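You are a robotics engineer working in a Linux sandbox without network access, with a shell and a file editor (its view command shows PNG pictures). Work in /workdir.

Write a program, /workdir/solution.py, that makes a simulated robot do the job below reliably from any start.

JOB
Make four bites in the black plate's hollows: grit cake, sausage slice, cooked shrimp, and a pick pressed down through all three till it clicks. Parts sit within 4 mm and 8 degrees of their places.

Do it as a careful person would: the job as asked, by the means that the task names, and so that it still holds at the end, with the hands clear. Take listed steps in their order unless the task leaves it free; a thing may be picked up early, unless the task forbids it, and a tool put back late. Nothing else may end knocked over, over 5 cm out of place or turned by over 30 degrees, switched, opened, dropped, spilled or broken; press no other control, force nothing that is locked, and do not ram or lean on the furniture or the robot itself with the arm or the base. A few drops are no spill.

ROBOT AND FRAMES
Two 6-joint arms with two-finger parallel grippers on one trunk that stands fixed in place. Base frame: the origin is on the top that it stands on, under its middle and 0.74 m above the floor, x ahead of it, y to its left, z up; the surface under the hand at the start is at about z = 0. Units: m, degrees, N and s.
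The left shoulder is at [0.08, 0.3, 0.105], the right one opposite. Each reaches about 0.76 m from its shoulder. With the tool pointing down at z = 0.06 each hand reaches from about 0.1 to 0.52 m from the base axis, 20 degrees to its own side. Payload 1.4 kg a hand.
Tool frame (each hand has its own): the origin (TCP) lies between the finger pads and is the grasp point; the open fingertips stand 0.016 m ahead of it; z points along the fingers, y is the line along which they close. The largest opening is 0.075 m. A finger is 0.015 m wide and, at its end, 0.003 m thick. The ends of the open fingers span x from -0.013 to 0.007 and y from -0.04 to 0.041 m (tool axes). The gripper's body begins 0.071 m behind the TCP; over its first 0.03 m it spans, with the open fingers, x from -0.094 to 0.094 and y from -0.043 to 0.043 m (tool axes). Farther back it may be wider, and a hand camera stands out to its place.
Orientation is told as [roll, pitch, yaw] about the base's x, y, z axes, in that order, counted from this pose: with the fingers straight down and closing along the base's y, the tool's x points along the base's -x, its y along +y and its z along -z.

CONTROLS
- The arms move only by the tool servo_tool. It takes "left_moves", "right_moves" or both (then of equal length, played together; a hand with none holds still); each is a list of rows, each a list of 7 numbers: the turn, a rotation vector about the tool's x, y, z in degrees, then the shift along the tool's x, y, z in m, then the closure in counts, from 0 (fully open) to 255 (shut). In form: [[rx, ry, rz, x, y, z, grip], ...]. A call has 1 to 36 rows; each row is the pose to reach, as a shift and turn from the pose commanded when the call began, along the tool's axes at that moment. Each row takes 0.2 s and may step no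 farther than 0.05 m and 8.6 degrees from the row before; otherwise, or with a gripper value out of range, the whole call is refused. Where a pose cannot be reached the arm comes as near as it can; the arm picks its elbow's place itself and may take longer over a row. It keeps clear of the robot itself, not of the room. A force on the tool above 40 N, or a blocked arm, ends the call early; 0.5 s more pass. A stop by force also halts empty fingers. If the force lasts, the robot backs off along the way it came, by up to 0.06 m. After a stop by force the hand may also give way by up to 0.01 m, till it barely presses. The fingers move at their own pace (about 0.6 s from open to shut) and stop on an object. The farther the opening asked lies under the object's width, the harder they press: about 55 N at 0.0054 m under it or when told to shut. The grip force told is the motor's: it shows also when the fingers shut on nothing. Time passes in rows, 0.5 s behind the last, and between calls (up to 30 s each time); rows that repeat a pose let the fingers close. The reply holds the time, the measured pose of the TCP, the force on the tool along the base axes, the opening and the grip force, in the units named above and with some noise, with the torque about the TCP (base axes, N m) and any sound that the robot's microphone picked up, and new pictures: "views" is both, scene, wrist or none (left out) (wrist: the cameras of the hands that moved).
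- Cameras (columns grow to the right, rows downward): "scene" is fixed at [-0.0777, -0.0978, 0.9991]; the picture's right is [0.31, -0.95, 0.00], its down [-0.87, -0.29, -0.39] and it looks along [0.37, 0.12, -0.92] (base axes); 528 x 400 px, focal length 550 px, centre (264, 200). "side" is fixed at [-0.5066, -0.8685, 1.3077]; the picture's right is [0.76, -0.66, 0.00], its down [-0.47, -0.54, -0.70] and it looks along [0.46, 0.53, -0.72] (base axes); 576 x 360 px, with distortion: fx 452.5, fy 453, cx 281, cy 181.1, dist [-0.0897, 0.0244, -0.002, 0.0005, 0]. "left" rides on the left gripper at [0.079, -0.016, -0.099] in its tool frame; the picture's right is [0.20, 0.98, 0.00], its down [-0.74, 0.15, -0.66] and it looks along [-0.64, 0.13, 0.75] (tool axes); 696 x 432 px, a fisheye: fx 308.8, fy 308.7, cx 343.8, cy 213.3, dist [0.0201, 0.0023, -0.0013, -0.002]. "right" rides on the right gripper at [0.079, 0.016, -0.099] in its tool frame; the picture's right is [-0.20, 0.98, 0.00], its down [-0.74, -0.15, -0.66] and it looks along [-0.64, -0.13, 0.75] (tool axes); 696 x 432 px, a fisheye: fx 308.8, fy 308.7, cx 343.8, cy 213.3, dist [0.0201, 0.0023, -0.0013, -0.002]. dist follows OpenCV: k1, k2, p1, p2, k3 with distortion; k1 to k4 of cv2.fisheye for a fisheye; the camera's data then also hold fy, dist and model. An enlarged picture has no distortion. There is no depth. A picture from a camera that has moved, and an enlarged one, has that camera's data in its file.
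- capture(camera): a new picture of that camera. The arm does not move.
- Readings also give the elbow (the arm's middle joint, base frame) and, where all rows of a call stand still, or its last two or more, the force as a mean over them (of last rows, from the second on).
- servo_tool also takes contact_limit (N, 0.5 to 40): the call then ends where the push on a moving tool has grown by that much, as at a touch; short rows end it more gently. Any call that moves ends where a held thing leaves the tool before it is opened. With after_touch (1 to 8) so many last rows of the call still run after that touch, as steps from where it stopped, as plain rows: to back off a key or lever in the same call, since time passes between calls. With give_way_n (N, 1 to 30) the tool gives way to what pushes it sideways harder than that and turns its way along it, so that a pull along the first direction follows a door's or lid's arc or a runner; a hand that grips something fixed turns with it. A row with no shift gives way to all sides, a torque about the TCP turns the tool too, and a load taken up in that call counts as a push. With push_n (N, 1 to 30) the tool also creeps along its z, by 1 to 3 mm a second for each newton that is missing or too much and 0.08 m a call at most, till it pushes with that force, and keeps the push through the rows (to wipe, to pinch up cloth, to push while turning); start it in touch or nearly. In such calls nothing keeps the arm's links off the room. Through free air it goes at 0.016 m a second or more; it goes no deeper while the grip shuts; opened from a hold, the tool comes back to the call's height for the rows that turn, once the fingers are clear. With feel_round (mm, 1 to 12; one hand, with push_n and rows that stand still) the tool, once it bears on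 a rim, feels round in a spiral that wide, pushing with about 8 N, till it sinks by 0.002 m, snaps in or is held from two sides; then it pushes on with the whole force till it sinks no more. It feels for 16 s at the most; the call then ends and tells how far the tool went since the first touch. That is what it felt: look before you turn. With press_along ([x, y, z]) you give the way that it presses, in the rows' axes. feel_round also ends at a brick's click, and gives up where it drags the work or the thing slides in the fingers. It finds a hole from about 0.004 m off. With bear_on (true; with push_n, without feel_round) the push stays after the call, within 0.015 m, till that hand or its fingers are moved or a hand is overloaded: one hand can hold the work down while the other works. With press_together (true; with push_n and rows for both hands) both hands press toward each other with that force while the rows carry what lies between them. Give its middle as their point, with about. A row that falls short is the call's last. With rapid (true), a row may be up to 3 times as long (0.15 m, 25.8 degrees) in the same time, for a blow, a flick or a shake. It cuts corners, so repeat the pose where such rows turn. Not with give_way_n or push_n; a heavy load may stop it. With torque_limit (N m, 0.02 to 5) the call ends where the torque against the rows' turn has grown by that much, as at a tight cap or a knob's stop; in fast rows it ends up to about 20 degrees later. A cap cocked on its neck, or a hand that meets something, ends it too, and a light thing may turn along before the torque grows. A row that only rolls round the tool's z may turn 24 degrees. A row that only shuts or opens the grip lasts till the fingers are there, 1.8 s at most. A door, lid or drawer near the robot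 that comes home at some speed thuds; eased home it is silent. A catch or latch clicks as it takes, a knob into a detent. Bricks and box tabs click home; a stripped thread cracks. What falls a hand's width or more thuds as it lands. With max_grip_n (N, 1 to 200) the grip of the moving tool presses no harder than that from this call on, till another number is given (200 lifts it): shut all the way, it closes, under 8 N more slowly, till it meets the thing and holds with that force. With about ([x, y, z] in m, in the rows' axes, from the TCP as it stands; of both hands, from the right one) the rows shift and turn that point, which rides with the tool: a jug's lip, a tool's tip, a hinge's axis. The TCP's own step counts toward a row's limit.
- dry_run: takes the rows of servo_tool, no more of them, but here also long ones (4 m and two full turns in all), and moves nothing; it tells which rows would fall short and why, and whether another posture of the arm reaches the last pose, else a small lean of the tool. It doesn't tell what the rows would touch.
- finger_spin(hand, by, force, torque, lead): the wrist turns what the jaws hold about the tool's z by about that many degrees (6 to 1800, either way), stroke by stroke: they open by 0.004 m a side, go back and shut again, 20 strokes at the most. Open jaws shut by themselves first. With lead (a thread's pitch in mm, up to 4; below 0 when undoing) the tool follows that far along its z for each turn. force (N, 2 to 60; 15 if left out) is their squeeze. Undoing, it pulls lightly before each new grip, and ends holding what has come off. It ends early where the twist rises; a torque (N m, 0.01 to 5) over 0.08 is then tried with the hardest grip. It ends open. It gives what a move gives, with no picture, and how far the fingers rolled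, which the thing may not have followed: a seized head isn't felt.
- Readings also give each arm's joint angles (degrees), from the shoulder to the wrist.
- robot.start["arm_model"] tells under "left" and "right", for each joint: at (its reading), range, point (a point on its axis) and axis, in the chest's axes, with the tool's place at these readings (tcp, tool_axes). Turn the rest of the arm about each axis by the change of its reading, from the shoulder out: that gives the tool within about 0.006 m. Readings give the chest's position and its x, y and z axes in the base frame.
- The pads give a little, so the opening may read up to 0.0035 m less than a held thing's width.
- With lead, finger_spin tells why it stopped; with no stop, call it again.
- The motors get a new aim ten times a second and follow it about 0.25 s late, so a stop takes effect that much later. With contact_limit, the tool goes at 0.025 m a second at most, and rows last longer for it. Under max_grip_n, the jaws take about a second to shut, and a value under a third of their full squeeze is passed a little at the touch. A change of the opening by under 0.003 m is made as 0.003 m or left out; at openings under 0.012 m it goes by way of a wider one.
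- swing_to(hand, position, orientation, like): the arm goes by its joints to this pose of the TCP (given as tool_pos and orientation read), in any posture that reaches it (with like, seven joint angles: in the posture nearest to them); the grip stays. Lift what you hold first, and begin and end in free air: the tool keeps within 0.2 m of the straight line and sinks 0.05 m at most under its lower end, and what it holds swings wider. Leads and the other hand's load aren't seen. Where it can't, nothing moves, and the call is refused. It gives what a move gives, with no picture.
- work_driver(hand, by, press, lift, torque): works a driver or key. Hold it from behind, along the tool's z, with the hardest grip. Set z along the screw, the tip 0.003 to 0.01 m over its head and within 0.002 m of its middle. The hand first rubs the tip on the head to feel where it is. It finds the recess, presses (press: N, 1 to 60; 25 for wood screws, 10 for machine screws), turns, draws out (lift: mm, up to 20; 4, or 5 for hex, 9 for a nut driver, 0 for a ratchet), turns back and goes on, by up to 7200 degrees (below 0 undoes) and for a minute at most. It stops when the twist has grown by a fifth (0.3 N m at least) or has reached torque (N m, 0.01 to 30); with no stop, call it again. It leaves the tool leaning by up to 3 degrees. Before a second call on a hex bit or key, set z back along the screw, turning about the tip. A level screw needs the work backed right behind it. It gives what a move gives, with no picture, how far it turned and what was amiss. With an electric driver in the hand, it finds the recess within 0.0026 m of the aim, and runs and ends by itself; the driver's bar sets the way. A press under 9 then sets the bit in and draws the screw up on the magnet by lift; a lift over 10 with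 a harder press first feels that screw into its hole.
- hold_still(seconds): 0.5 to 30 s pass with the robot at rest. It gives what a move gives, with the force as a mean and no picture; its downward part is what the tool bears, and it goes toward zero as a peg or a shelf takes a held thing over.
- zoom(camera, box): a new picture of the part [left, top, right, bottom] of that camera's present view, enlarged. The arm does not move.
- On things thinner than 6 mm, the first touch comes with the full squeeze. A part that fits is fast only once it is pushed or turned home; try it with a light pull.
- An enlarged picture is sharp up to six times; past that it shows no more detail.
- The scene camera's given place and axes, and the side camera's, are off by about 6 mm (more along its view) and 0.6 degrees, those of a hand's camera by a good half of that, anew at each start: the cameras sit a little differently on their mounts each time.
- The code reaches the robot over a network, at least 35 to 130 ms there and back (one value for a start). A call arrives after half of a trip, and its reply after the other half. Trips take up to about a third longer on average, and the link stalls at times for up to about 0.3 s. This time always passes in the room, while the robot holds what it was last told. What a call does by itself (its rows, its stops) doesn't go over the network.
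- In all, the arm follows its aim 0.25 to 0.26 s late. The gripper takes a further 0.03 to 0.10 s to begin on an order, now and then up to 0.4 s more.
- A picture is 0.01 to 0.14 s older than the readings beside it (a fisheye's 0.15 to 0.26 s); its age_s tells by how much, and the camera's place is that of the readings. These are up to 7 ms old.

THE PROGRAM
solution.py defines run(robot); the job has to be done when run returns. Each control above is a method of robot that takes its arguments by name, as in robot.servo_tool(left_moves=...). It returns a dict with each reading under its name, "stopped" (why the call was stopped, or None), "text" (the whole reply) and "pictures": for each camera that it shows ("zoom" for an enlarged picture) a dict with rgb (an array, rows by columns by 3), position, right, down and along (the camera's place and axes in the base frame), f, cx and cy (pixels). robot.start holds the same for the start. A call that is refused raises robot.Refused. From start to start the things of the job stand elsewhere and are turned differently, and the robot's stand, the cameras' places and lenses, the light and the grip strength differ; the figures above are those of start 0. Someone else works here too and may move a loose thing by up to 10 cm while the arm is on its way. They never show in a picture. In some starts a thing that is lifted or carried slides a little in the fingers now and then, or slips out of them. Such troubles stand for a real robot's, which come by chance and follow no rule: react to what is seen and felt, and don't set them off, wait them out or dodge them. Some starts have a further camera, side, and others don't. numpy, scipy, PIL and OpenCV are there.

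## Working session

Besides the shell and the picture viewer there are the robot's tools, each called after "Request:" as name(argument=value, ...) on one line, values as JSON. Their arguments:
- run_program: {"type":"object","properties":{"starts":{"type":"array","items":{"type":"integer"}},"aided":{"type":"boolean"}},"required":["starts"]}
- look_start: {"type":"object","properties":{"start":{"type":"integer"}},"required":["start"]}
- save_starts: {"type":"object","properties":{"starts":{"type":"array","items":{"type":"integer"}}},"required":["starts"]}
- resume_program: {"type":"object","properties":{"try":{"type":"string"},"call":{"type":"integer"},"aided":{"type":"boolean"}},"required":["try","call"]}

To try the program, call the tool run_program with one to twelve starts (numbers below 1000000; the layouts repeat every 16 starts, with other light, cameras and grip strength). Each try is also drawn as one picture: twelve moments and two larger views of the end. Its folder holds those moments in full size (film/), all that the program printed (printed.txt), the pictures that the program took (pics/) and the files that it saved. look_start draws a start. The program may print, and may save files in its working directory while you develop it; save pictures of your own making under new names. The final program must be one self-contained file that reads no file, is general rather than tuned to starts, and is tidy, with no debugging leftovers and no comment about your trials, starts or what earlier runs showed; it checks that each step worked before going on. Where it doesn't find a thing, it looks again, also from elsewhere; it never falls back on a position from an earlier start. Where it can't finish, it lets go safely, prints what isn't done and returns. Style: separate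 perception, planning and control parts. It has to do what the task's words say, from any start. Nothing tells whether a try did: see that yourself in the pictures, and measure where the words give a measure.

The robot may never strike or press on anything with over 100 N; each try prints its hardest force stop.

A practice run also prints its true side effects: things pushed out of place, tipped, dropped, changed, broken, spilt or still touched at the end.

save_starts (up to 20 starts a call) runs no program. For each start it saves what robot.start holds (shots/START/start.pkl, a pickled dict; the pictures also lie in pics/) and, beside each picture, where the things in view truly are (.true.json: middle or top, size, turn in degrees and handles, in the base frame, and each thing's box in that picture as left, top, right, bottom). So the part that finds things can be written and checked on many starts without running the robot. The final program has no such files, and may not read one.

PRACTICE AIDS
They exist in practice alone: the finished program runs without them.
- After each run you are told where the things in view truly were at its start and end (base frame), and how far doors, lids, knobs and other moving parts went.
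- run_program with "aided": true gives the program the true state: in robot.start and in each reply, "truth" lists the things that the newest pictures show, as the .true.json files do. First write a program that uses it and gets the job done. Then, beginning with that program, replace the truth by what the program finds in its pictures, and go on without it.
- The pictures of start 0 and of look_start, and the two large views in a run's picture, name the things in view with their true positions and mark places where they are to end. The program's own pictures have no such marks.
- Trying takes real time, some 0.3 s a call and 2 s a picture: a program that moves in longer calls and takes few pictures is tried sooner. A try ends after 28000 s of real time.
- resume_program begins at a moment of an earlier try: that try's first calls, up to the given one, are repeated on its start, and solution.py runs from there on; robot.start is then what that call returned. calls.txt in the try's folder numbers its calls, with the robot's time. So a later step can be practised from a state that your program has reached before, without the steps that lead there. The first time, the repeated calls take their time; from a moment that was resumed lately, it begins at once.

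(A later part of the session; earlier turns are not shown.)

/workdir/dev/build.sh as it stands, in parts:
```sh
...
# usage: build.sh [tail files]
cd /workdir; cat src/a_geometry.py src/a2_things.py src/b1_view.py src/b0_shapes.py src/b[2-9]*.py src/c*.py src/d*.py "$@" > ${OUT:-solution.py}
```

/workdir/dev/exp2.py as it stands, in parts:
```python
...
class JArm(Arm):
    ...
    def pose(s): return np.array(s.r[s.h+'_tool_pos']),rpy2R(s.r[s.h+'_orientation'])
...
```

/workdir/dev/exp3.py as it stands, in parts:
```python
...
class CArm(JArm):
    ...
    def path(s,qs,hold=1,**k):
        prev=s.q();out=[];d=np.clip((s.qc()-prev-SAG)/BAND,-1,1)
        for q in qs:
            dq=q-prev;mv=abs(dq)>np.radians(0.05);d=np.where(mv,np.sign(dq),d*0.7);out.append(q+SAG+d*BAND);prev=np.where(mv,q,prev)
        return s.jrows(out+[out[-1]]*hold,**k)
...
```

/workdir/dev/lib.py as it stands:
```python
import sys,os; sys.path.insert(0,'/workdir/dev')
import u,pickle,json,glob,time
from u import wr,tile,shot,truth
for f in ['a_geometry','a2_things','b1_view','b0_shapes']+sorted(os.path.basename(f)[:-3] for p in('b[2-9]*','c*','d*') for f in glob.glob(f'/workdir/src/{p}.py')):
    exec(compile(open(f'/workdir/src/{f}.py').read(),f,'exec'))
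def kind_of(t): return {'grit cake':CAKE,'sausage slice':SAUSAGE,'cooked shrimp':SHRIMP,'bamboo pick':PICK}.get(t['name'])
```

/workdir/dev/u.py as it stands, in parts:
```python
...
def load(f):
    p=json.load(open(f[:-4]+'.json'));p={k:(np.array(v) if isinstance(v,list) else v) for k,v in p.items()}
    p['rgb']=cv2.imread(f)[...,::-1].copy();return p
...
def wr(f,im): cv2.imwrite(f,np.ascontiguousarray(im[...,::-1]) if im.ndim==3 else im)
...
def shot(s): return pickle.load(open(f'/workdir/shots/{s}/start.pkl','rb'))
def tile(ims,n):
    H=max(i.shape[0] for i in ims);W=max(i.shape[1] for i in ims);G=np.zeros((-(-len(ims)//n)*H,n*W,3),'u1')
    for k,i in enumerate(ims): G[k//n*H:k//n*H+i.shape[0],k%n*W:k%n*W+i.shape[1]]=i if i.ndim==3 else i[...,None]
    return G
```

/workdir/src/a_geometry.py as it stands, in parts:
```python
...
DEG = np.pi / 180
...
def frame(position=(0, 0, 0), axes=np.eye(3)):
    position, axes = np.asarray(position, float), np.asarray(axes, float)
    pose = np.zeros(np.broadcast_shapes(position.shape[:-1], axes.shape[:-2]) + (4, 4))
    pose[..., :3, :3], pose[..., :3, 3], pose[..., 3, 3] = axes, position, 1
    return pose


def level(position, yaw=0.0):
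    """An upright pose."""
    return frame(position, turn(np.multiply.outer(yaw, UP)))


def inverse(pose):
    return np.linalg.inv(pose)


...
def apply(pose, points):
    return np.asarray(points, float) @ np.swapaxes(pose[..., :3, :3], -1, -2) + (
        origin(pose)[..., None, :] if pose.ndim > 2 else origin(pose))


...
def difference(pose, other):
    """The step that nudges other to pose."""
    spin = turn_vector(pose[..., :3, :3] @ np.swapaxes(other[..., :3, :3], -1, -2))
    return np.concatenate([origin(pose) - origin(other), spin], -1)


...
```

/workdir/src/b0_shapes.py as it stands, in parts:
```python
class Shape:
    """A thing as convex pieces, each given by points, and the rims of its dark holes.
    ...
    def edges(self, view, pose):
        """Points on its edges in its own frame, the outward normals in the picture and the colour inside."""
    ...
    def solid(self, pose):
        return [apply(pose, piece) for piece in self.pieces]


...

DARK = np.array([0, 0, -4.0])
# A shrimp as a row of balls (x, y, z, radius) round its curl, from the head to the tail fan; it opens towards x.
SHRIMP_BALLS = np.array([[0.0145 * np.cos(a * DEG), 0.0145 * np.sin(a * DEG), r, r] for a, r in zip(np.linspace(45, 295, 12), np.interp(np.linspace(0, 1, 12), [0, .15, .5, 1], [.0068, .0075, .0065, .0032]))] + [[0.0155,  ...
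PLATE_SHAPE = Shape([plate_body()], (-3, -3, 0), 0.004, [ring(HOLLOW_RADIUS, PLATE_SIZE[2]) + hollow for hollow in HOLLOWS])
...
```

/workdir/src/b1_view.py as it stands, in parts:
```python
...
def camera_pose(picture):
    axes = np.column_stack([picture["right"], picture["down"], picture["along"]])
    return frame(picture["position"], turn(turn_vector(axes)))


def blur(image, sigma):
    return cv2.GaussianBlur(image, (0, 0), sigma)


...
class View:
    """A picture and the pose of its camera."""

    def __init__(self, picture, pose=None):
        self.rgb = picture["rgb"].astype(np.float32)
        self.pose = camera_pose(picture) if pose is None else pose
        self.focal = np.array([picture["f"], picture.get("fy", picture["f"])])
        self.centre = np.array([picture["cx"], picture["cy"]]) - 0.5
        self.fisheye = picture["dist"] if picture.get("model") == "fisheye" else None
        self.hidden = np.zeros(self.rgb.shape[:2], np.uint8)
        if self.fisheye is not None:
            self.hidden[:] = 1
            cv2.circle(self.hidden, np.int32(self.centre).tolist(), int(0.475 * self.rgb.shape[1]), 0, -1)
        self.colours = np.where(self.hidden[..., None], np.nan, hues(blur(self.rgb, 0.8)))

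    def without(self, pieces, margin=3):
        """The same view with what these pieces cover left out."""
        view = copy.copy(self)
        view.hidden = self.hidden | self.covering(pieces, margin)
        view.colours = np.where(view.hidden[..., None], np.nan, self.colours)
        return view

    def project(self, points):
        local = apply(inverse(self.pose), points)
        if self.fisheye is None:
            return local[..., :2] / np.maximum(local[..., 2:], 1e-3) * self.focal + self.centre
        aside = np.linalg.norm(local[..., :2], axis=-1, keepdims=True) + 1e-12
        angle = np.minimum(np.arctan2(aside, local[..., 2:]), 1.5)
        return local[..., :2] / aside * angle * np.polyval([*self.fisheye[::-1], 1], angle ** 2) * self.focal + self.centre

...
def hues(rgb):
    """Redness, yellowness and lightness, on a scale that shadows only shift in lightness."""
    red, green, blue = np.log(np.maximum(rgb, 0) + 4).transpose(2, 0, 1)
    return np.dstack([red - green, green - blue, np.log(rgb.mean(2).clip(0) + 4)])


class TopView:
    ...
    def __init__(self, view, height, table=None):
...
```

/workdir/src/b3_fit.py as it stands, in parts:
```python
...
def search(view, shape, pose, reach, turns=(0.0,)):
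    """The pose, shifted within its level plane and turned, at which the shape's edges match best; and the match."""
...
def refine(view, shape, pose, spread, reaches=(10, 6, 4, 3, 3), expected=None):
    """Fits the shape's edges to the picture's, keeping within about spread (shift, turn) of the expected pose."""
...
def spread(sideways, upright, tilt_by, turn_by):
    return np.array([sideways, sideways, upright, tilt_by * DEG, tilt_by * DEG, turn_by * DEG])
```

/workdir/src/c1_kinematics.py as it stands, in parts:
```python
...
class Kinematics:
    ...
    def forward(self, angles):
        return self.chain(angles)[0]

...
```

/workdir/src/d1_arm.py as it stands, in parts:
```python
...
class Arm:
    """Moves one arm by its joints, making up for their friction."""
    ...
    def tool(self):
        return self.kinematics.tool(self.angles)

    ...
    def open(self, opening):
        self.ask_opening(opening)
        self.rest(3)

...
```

View /workdir/tmp/a.png

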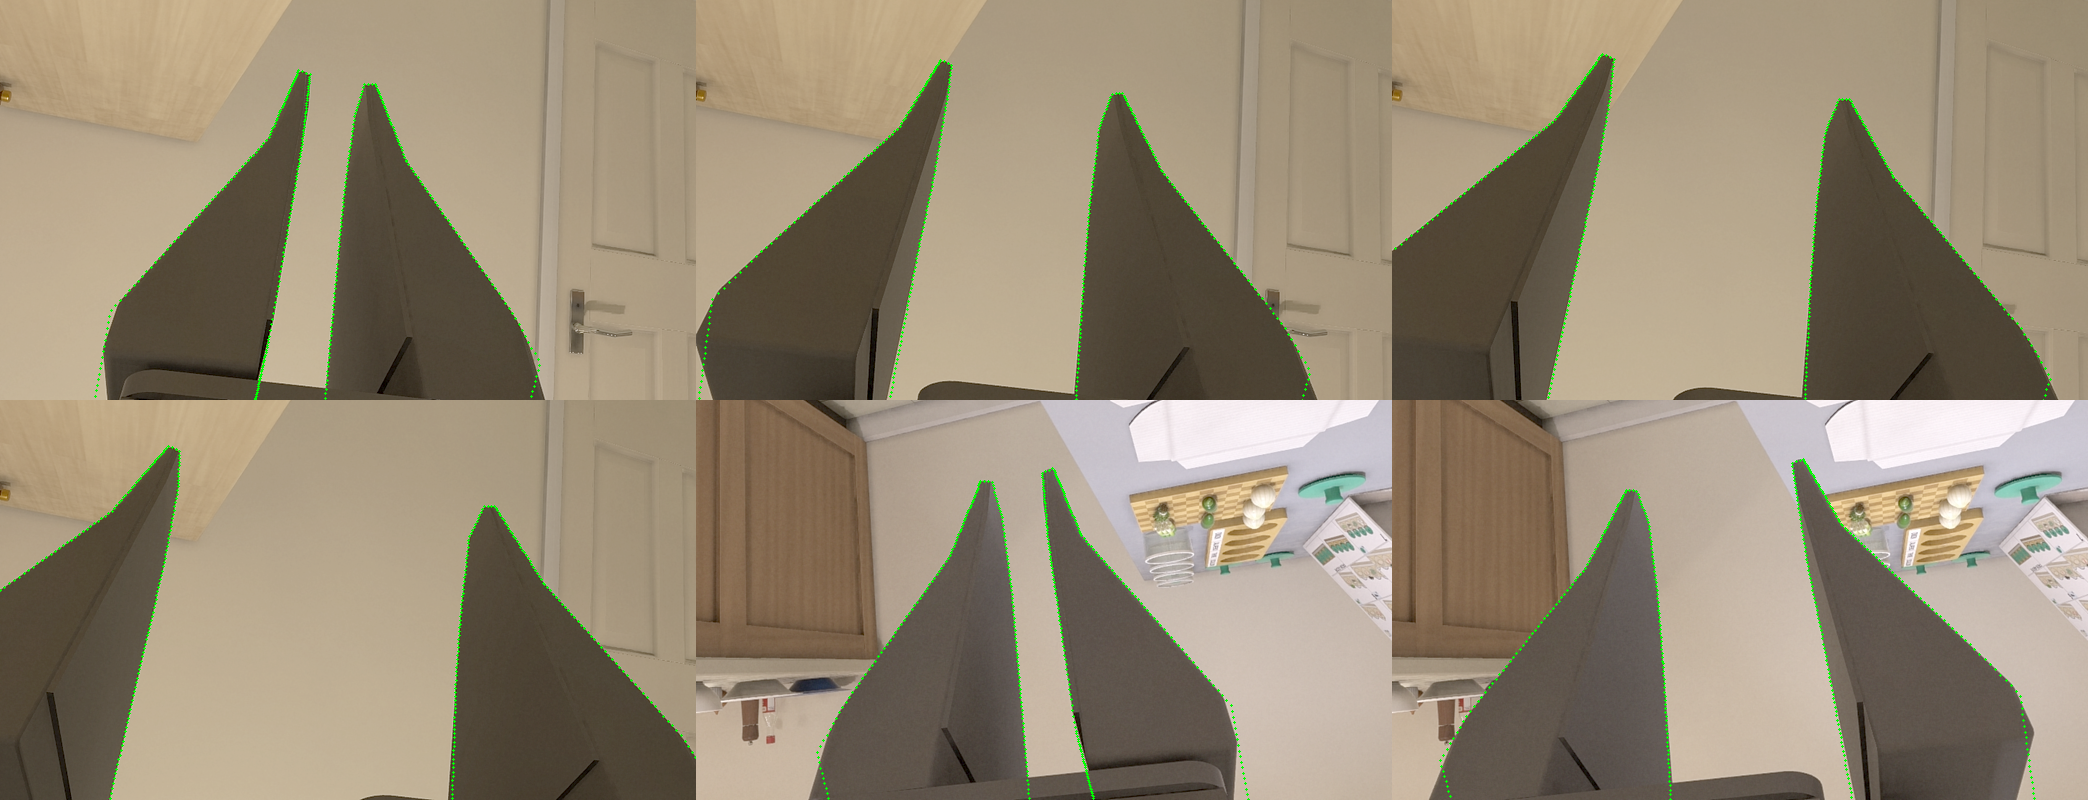

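```bash
cd /workdir; python - <<'E'
s=open('src/b0_shapes.py').read()
s=s.replace('''DARK = np.array([0, 0, -4.0])
''','''def fingers(opening):
    """Both fingers in the tool's frame."""
    finger = FINGER + [0, opening / 2, 0]
    return Shape([piece * [1, side, 1] for piece in (finger[:7], finger[4:]) for side in (-1, 1)], DARK, 0.001)


DARK = np.array([0, 0, -4.0])
FINGER = 1e-3 * np.array([
    [5.9, 0, 16], [6.1, 2.8, 16.8], [-4.6, 0, 16.1], [-17.3, 0, 2], [6.4, 7.7, -11.2], [6, 0.8, -10.7], [-29, 0.9, -10.2],
    [6.7, 22.3, -46.7], [3.5, 26.7, -53], [-52.3, 1.8, -46.6], [6.1, 3.7, -55.7], [-25, 29, -66]])
''')
open('src/b0_shapes.py','w').write(s)
s=open('src/b1_view.py').read()
s=s.replace('''        self.colours = np.where(self.hidden[..., None], np.nan, hues(blur(self.rgb, 0.8)))
''','''        if on_hand:
            self.hidden[int(self.centre[1] + 0.34 * self.focal[1]):] = 1
        self.colours = np.where(self.hidden[..., None], np.nan, hues(blur(self.rgb, 0.8)))
''').replace("def __init__(self, picture, pose=None):","def __init__(self, picture, pose=None, on_hand=False):")
open('src/b1_view.py','w').write(s)
E
cat > tmp/t2.py <<'E'
import sys; sys.path.insert(0,"/workdir/dev")
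from lib import *
cv2.setNumThreads(1)
O=[]
for s in range(48):
    class R: start=shot(s)
    for h in('left','right'):
        a=Arm(R,h);M=a.mount.copy();M[:3,3]=[0.079,-0.0165*(1 if h=='left' else -1),-0.099]
        v=View(R.start['pictures'][h],M,True);sh=fingers(a.opening)
        p,m=search(v,sh,np.eye(4),0.012)
        f=refine(v,sh,p,spread(.004,.004,.3,.3),(10,8,6,4,3,3),np.eye(4))
        O.append([*(difference(f.pose,np.eye(4))*[1e3,1e3,1e3,1/DEG,1/DEG,1/DEG]),f.support,m])
O=np.array(O);print(np.percentile(O,[0,5,50,95,100],axis=0));g=O[:,6]>0.7;print(g.sum(),O[g].mean(0),O[g].std(0));print(O[[4,5,8,9,24,25,30,31]])
E
python tmp/t2.py
```

```text
[[-6.308 -3.897 -7.984 -0.356 -0.23  -0.209  0.515  0.326]
 [-4.866 -3.122 -5.697 -0.214 -0.154 -0.157  0.769  0.437]
 [-0.747 -0.063 -0.898  0.032  0.019 -0.006  0.822  0.65 ]
 [ 4.515  3.172  5.18   0.325  0.185  0.124  0.837  0.701]
 [ 6.859  4.906  6.437  0.51   0.267  0.257  0.847  0.704]]
92 [-0.507 -0.029 -0.41   0.032  0.023 -0.005  0.818  0.637] [2.845 1.905 3.431 0.168 0.106 0.093 0.019 0.063]
[[ 0.279 -0.201  2.183 -0.19  -0.117  0.142  0.836  0.693]
 [ 2.331  2.028 -5.63  -0.083 -0.004  0.077  0.769  0.522]
 [-1.875  0.594 -0.31   0.19   0.04  -0.066  0.636  0.43 ]
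 [ 0.742  2.048  0.207  0.237 -0.01  -0.136  0.773  0.587]
 [-1.32  -0.815 -1.824  0.208 -0.157 -0.155  0.83   0.676]
 [-5.076  1.87   2.605 -0.025 -0.016  0.075  0.812  0.694]
 [-0.177  1.712  2.792 -0.109 -0.041  0.011  0.799  0.65 ]
 [-0.01  -1.202  4.306 -0.114  0.13   0.04   0.812  0.613]]
```

```bash
cd /workdir; python - <<'E'
s=open('src/b0_shapes.py').read()
a=s.index("    [5.9, 0, 16]");b=s.index("]])",a)+3
s=s[:a]+"""    [5.4, 0, 15.8], [5.6, 2.8, 16.6], [-5.1, 0, 15.9], [-17.8, 0, 1.8], [5.9, 7.7, -11.4], [5.5, 0.8, -10.9],
    [-29.5, 0.9, -10.4], [6.2, 22.3, -46.9], [3, 26.7, -53.2], [-52.8, 1.8, -46.8], [5.6, 3.7, -55.9], [-25.5, 29, -66]])"""+s[b:]
open('src/b0_shapes.py','w').write(s)
E
cat > tmp/cal1.py <<'E'
import sys; sys.path.insert(0,"/workdir/dev")
from lib import *
cv2.setNumThreads(1)
for run in sys.argv[1:]:
  L=pickle.load(open(f'runs/{run}/log.pkl','rb'));T=L[-1]['T'];out={};ims=[]
  class R: start=L[0]['start']
  pl=[t for t in T if 'plate' in t['name']][0];plate=level([*pl['centre'][:2],0],pl['yaw']*DEG)
  for h in('left','right'):
    a=Arm(R,h);K=a.kinematics;Z=[l for l in L[2:-1] if l['h']==h]
    M0=a.mount.copy();M0[:3,3]=[0.079,-0.0165*(1 if h=='left' else -1),-0.099]
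    v=View({**Z[0]['zoom'],'rgb':np.percentile([l['zoom']['rgb'] for l in Z],80,axis=0)},M0,True);sh=fingers(0.075)
    f=refine(v,sh,search(v,sh,np.eye(4),0.012)[0],spread(.004,.004,.3,.3),(20,12,8,6,4,3,3),np.eye(4));M=inverse(f.pose)@M0
    O=[]
    for l in Z:
        q=K.inverse(camera_pose(l['zoom'])@inverse(M0));tool=K.forward(q);l['q']=q
        if l['tag']!='plate':continue
        F=[]
        for key in('fish','zoom'):
            v=View(l[key],tool@M,True).without(sh.solid(tool))
            p,m=search(v,PLATE_SHAPE,plate,0.05,np.array([-6,-3,0,3,6])*DEG) if key=='fish' else (F[0].pose,0)
            F.append(refine(v,PLATE_SHAPE,p,spread(.02,.02,4,4),(30,20,12,8,5,3,3) if key=='fish' else (6,4,3,3),plate))
            if key=='fish':
                im=l[key]['rgb'].copy();pp=PLATE_SHAPE.edges(v,F[-1].pose)[0]
                for u_ in v.project(apply(F[-1].pose,pp)): cv2.circle(im,np.int32(u_+.5).tolist(),1,(0,255,0),-1)
                ims.append(im[:330:2,::2])
        at=frame(apply(inverse(plate),l['p']))
        print(run,h[0],'%.2f %.2f'%(F[0].support,F[1].support),(difference(F[0].pose@at,plate@at)*[1e3,1e3,1e3,1/DEG,1/DEG,1/DEG]).round(1),(difference(F[1].pose@at,F[0].pose@at)*[1e3,1e3,1e3,1/DEG,1/DEG,1/DEG]).round(1))
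        O.append(dict(q=q,way=l['way'],fits=[tuple(f) for f in F],tool=tool,at=at))
    out[h]=dict(M=M,M0=M0,O=O,plate=plate)
  pickle.dump(out,open(f'tmp/cal_{run}.pkl','wb'));wr(f'tmp/cal_{run}.png',tile(ims,5))
E
(python tmp/cal1.py 017_start1 018_start2 018_start4 > tmp/o1.txt &) ; time python tmp/cal1.py 017_start0 017_start7 018_start12 018_start15 > tmp/o2.txt; head -24 tmp/o2.txt; head -24 tmp/o1.txt
```

```text
017_start0 l 0.87 0.65 [ 0.1  9.2 -6.3  1.7  2.2  0.6] [-0.   0.1  0.8 -0.8  1.3 -0.3]
017_start0 l 0.79 0.71 [ 4.6 13.4 -2.6  1.8  0.8  0.5] [ 0.2 -0.1  0.4  0.6  0.7 -0. ]
017_start0 l 0.81 0.68 [ 7.1 16.2 -4.8  1.9  0.8  0.6] [ 0.3 -0.2  0.4 -0.1  0.4  0. ]
017_start0 l 0.66 0.53 [ 16.9  10.9 -14.7  -0.5   3.6  -1.7] [ 2.  -1.1 -1.6 -0.4 -0.4 -0.1]
017_start0 l 0.79 0.57 [  7.6  15.2 -10.2   1.5   2.7   0.9] [-0.8  0.1  0.7 -0.2 -0.4 -0.2]
017_start0 l 0.64 0.56 [ 2.8  9.7 -4.7  0.9  2.5  0.4] [-0.8  0.1  1.6  0.7  0.6  0.4]
017_start0 l 0.73 0.58 [ 2.4  9.5 -3.8  1.4  3.2  0.9] [-0.2 -0.2  0.5  0.1 -0.  -0. ]
017_start0 l 0.71 0.59 [ 4.7 13.1 -4.7  2.   2.3  0.9] [ 0.5 -0.4  0.4 -0.2 -0.4 -0.1]
017_start0 l 0.85 0.61 [ 1.4 13.6 -4.   1.7  2.5  0.8] [-0.2  0.1  0.9  0.2  0.4  0. ]
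017_start0 l 0.82 0.75 [  0.3  12.2 -10.5   1.2   3.3   0.9] [-0.1  1.3  0.7 -0.1 -1.5  0. ]
017_start0 l 0.67 0.57 [ 8.5 10.3 -7.9  1.3  7.5  0.3] [ 0.3  0.1  0.4  0.2 -0.2  0.3]
017_start0 l 0.86 0.69 [ 2.5 16.2 -2.9  1.8  0.9  0.5] [-0.2 -0.3 -0.8 -0.5  0.2  0.1]
017_start0 r 0.79 0.74 [ 0.1  5.8  1.4  0.7 -0.7  0.9] [-0.1  0.3  0.5  0.2 -0.  -0. ]
017_start0 r 0.78 0.58 [ 3.   4.   2.4  0.2 -0.5  0.7] [-0.2 -0.   0.6  0.3  0.   0.2]
017_start0 r 0.79 0.70 [ 5.3  3.9  0.   0.5 -0.6  0.2] [ 0.5  1.9 -1.3  0.1 -1.2  0. ]
017_start0 r 0.90 0.64 [ 3.9  4.2  0.4  0.5 -0.5  0.8] [ 3.1  0.9 -3.7  1.4  0.8  0.8]
017_start0 r 0.84 0.74 [ 0.3  5.6  2.9  0.2 -1.7  1.2] [-0.3 -0.   0.4  0.  -0.1  0. ]
017_start0 r 0.89 0.56 [4.2 4.8 3.5 0.6 0.5 0.3] [-0.5  0.   0.2  0.4 -1.3  0.3]
017_start0 r 0.77 0.62 [ 1.4  8.8  4.6  1.1 -0.8  0.5] [-0.2  0.   0.5  0.1  0.1  0.1]
017_start0 r 0.87 0.76 [ 2.9  1.7 -0.3  0.1 -0.9  0.6] [-0.   0.3  0.6  0.1 -0.4 -0.2]
017_start0 r 0.90 0.72 [ 5.4  1.8 -0.8  0.4 -0.7  0.4] [ 2.1  0.8 -3.2  0.6  0.8  0.5]
017_start0 r 0.83 0.55 [4.3 4.7 2.3 0.5 0.1 0.8] [-0.9  0.1  0.8 -0.1 -0.2  0.1]
017_start0 r 0.84 0.56 [3.7 2.1 1.6 0.4 0.3 0.8] [-0.9  0.2  1.2 -0.  -0.1 -0. ]
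017_start0 r 0.66 0.54 [13.4  5.6  3.1  1.3  4.7  1.2] [ 1.2 -0.5 -1.5 -0.  -0.3 -0.1]
017_start1 l 0.87 0.72 [ -7.6 -17.6  10.2  -4.1  -0.6  -2. ] [ 0.1  0.1  0.6 -0.6  1.  -0.3]
017_start1 l 0.78 0.66 [-11.  -17.7  -1.5  -3.3   1.9  -1.8] [ 0.1 -0.2  0.5 -0.6  0.4 -0. ]
017_start1 l 0.85 0.60 [ -9.8 -20.7  11.1  -3.7   1.7  -1.8] [-1.1  0.2  1.2 -0.2 -0.3  0. ]
017_start1 l 0.60 0.52 [ 0.8 51.9 -3.2 -5.9  2.5 -4.3] [ 0.1 -0.1  0.4  1.5  0.4  1.3]
017_start1 l 0.81 0.61 [ -9.4 -19.9  12.6  -3.5   0.9  -1.8] [-0.8  0.2  0.7 -0.2 -0.2 -0. ]
017_start1 l 0.74 0.65 [ -4.4 -15.3   9.4  -5.   -1.2  -1.9] [ 0.5  0.   0.4 -0.3  0.8 -0.1]
017_start1 l 0.72 0.64 [ -4.3 -14.7  11.4  -5.1  -1.2  -1.8] [ 0.6  0.2  0.4 -0.3  0.9 -0. ]
017_start1 l 0.59 0.67 [-10.7 -18.4  10.6  -3.7   0.9  -1.9] [-0.3  0.1  0.7  0.   0.  -0. ]
017_start1 l 0.85 0.70 [ -5.6 -20.    9.8  -4.6  -0.2  -1.7] [ 0.4 -0.2 -0.  -0.5  0.4 -0.3]
017_start1 l 0.80 0.66 [ -6.6 -20.1   9.7  -4.5   0.4  -1.8] [ 0.5 -0.1  1.8  0.1 -1.  -0. ]
017_start1 l 0.67 0.60 [  1.  -23.8  -1.9  -4.1   0.6  -2.4] [-0.  -0.2  0.5 -0.2  0.  -0.2]
017_start1 l 0.85 0.73 [ -5.  -20.2   9.6  -4.8  -0.4  -1.6] [-0.  -0.9  0.4  0.  -0.2  0.1]
017_start1 r 0.90 0.78 [-3.1  1.1  2.7  0.8  1.3  0.2] [ 0.3  0.1  0.7 -0.1  0.8 -0. ]
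017_start1 r 0.90 0.80 [-1.6  0.8  2.9  0.8  1.3  0.3] [ 0.4 -0.   0.4 -0.3  0.5 -0.1]
017_start1 r 0.88 0.75 [-0.7  1.6  0.7  0.9  1.5 -0. ] [0.1 0.2 0.4 0.1 0.  0. ]
017_start1 r 0.67 0.59 [ 5.8  0.1 -0.1  0.5  6.7  0.2] [ 2.5  1.  -2.7  0.1 -1.2  0.1]
017_start1 r 0.81 0.67 [ 0.8  2.1 -0.4  0.8  1.7 -0.1] [ 2.8  3.1 -3.5  0.9 -0.9  0.7]
017_start1 r 0.83 0.62 [-0.9  1.5  0.3  0.9  1.3  0.5] [-0.4  0.   1.2 -0.4  0.4 -0.2]
017_start1 r 0.86 0.73 [-3.5 -1.7 -1.8  0.4  1.6  0.2] [-0.   0.1  1.2 -0.1 -0.8  0.1]
017_start1 r 0.75 0.58 [ 0.2  0.4 -2.3  0.2  1.4 -0.1] [-1.1  0.2  2.   0.6  0.2  0.4]
017_start1 r 0.83 0.72 [-0.7  2.4 -3.4  0.8  1.4  0.4] [ 1.2  0.2 -1.2  0.4  0.4  0.3]
017_start1 r 0.83 0.74 [-0.9  0.7  1.6  0.8  1.5 -0. ] [ 0.1  0.2  0.6  0.1  0.  -0.1]
017_start1 r 0.81 0.56 [ 0.6  2.1 -0.5  0.9  1.5  0.1] [-0.8 -0.   1.5 -0.1 -0.1 -0. ]
017_start1 r 0.72 0.67 [ 1.  -0.1  1.7  0.4  1.1  0.6] [-0.6  0.2  1.  -0.4  0.5 -0.4]
real	0m24.633s
user	0m23.617s
sys	0m0.683s
```

```bash
cd /workdir; cat > tmp/t2.py <<'E'
import sys; sys.path.insert(0,"/workdir/dev")
from lib import *
run='017_start0';L=pickle.load(open(f'runs/{run}/log.pkl','rb'));C=pickle.load(open(f'tmp/cal_{run}.pkl','rb'))
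ims=[]
for h,k in(('right',3),('right',8),('left',9),('right',0),('left',3),('left',0)):
    l=[l for l in L[2:-1] if l['h']==h and l['tag']=='plate'][k];o=C[h]['O'][k];v=View(l['zoom'],o['tool']@C[h]['M'],True);P=o['fits'][1][0]
    im=(255*(v.rgb/255)**.7).astype('u1')
    for u_ in v.project(apply(P,PLATE_SHAPE.edges(v,P)[0])): cv2.circle(im,np.int32(u_+.5).tolist(),1,(0,255,0),-1)
    ims.append(im[:560])
wr('tmp/a.png',tile(ims,3))
E
python tmp/t2.py
```

```text
(no output)
```

View /workdir/tmp/a.png

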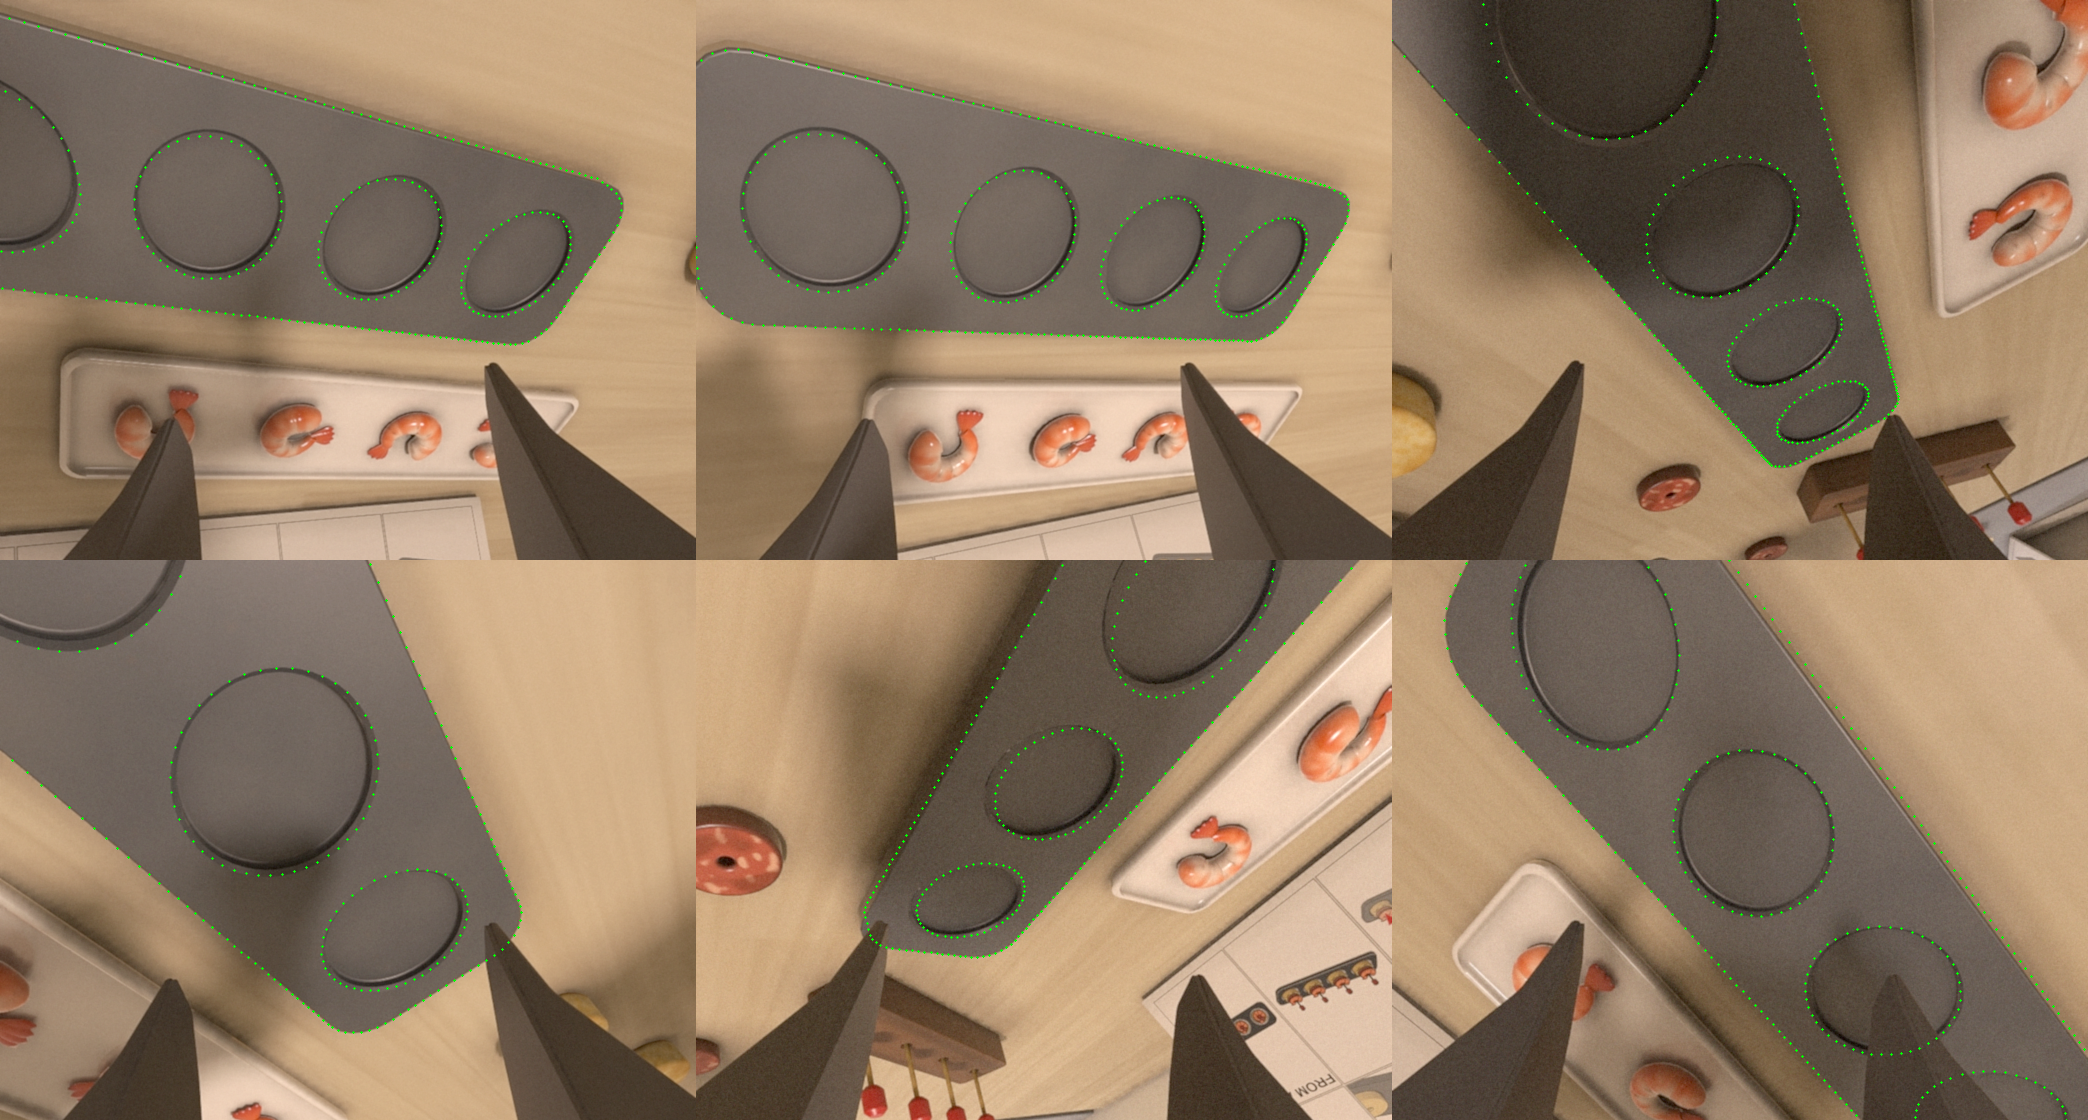

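```bash
cd /workdir; cat > tmp/t2.py <<'E'
import sys; sys.path.insert(0,"/workdir/dev")
from lib import *
rng=np.random.default_rng(1);ims=[]
Ls=[pickle.load(open(f,'rb')) for f in sorted(glob.glob('runs/01[78]*/log.pkl'))]
for n in('sausage','cake','shrimp','pick'):
    for L in Ls:
        Z=[l for l in L[2:-1] if n in l['tag']]
        for l in [Z[rng.integers(len(Z))]]:
            ims.append(l['zoom']['rgb'][170:450,190:470])
wr('tmp/a.png',tile(ims,7))
E
python tmp/t2.py
```

```text
(no output)
```

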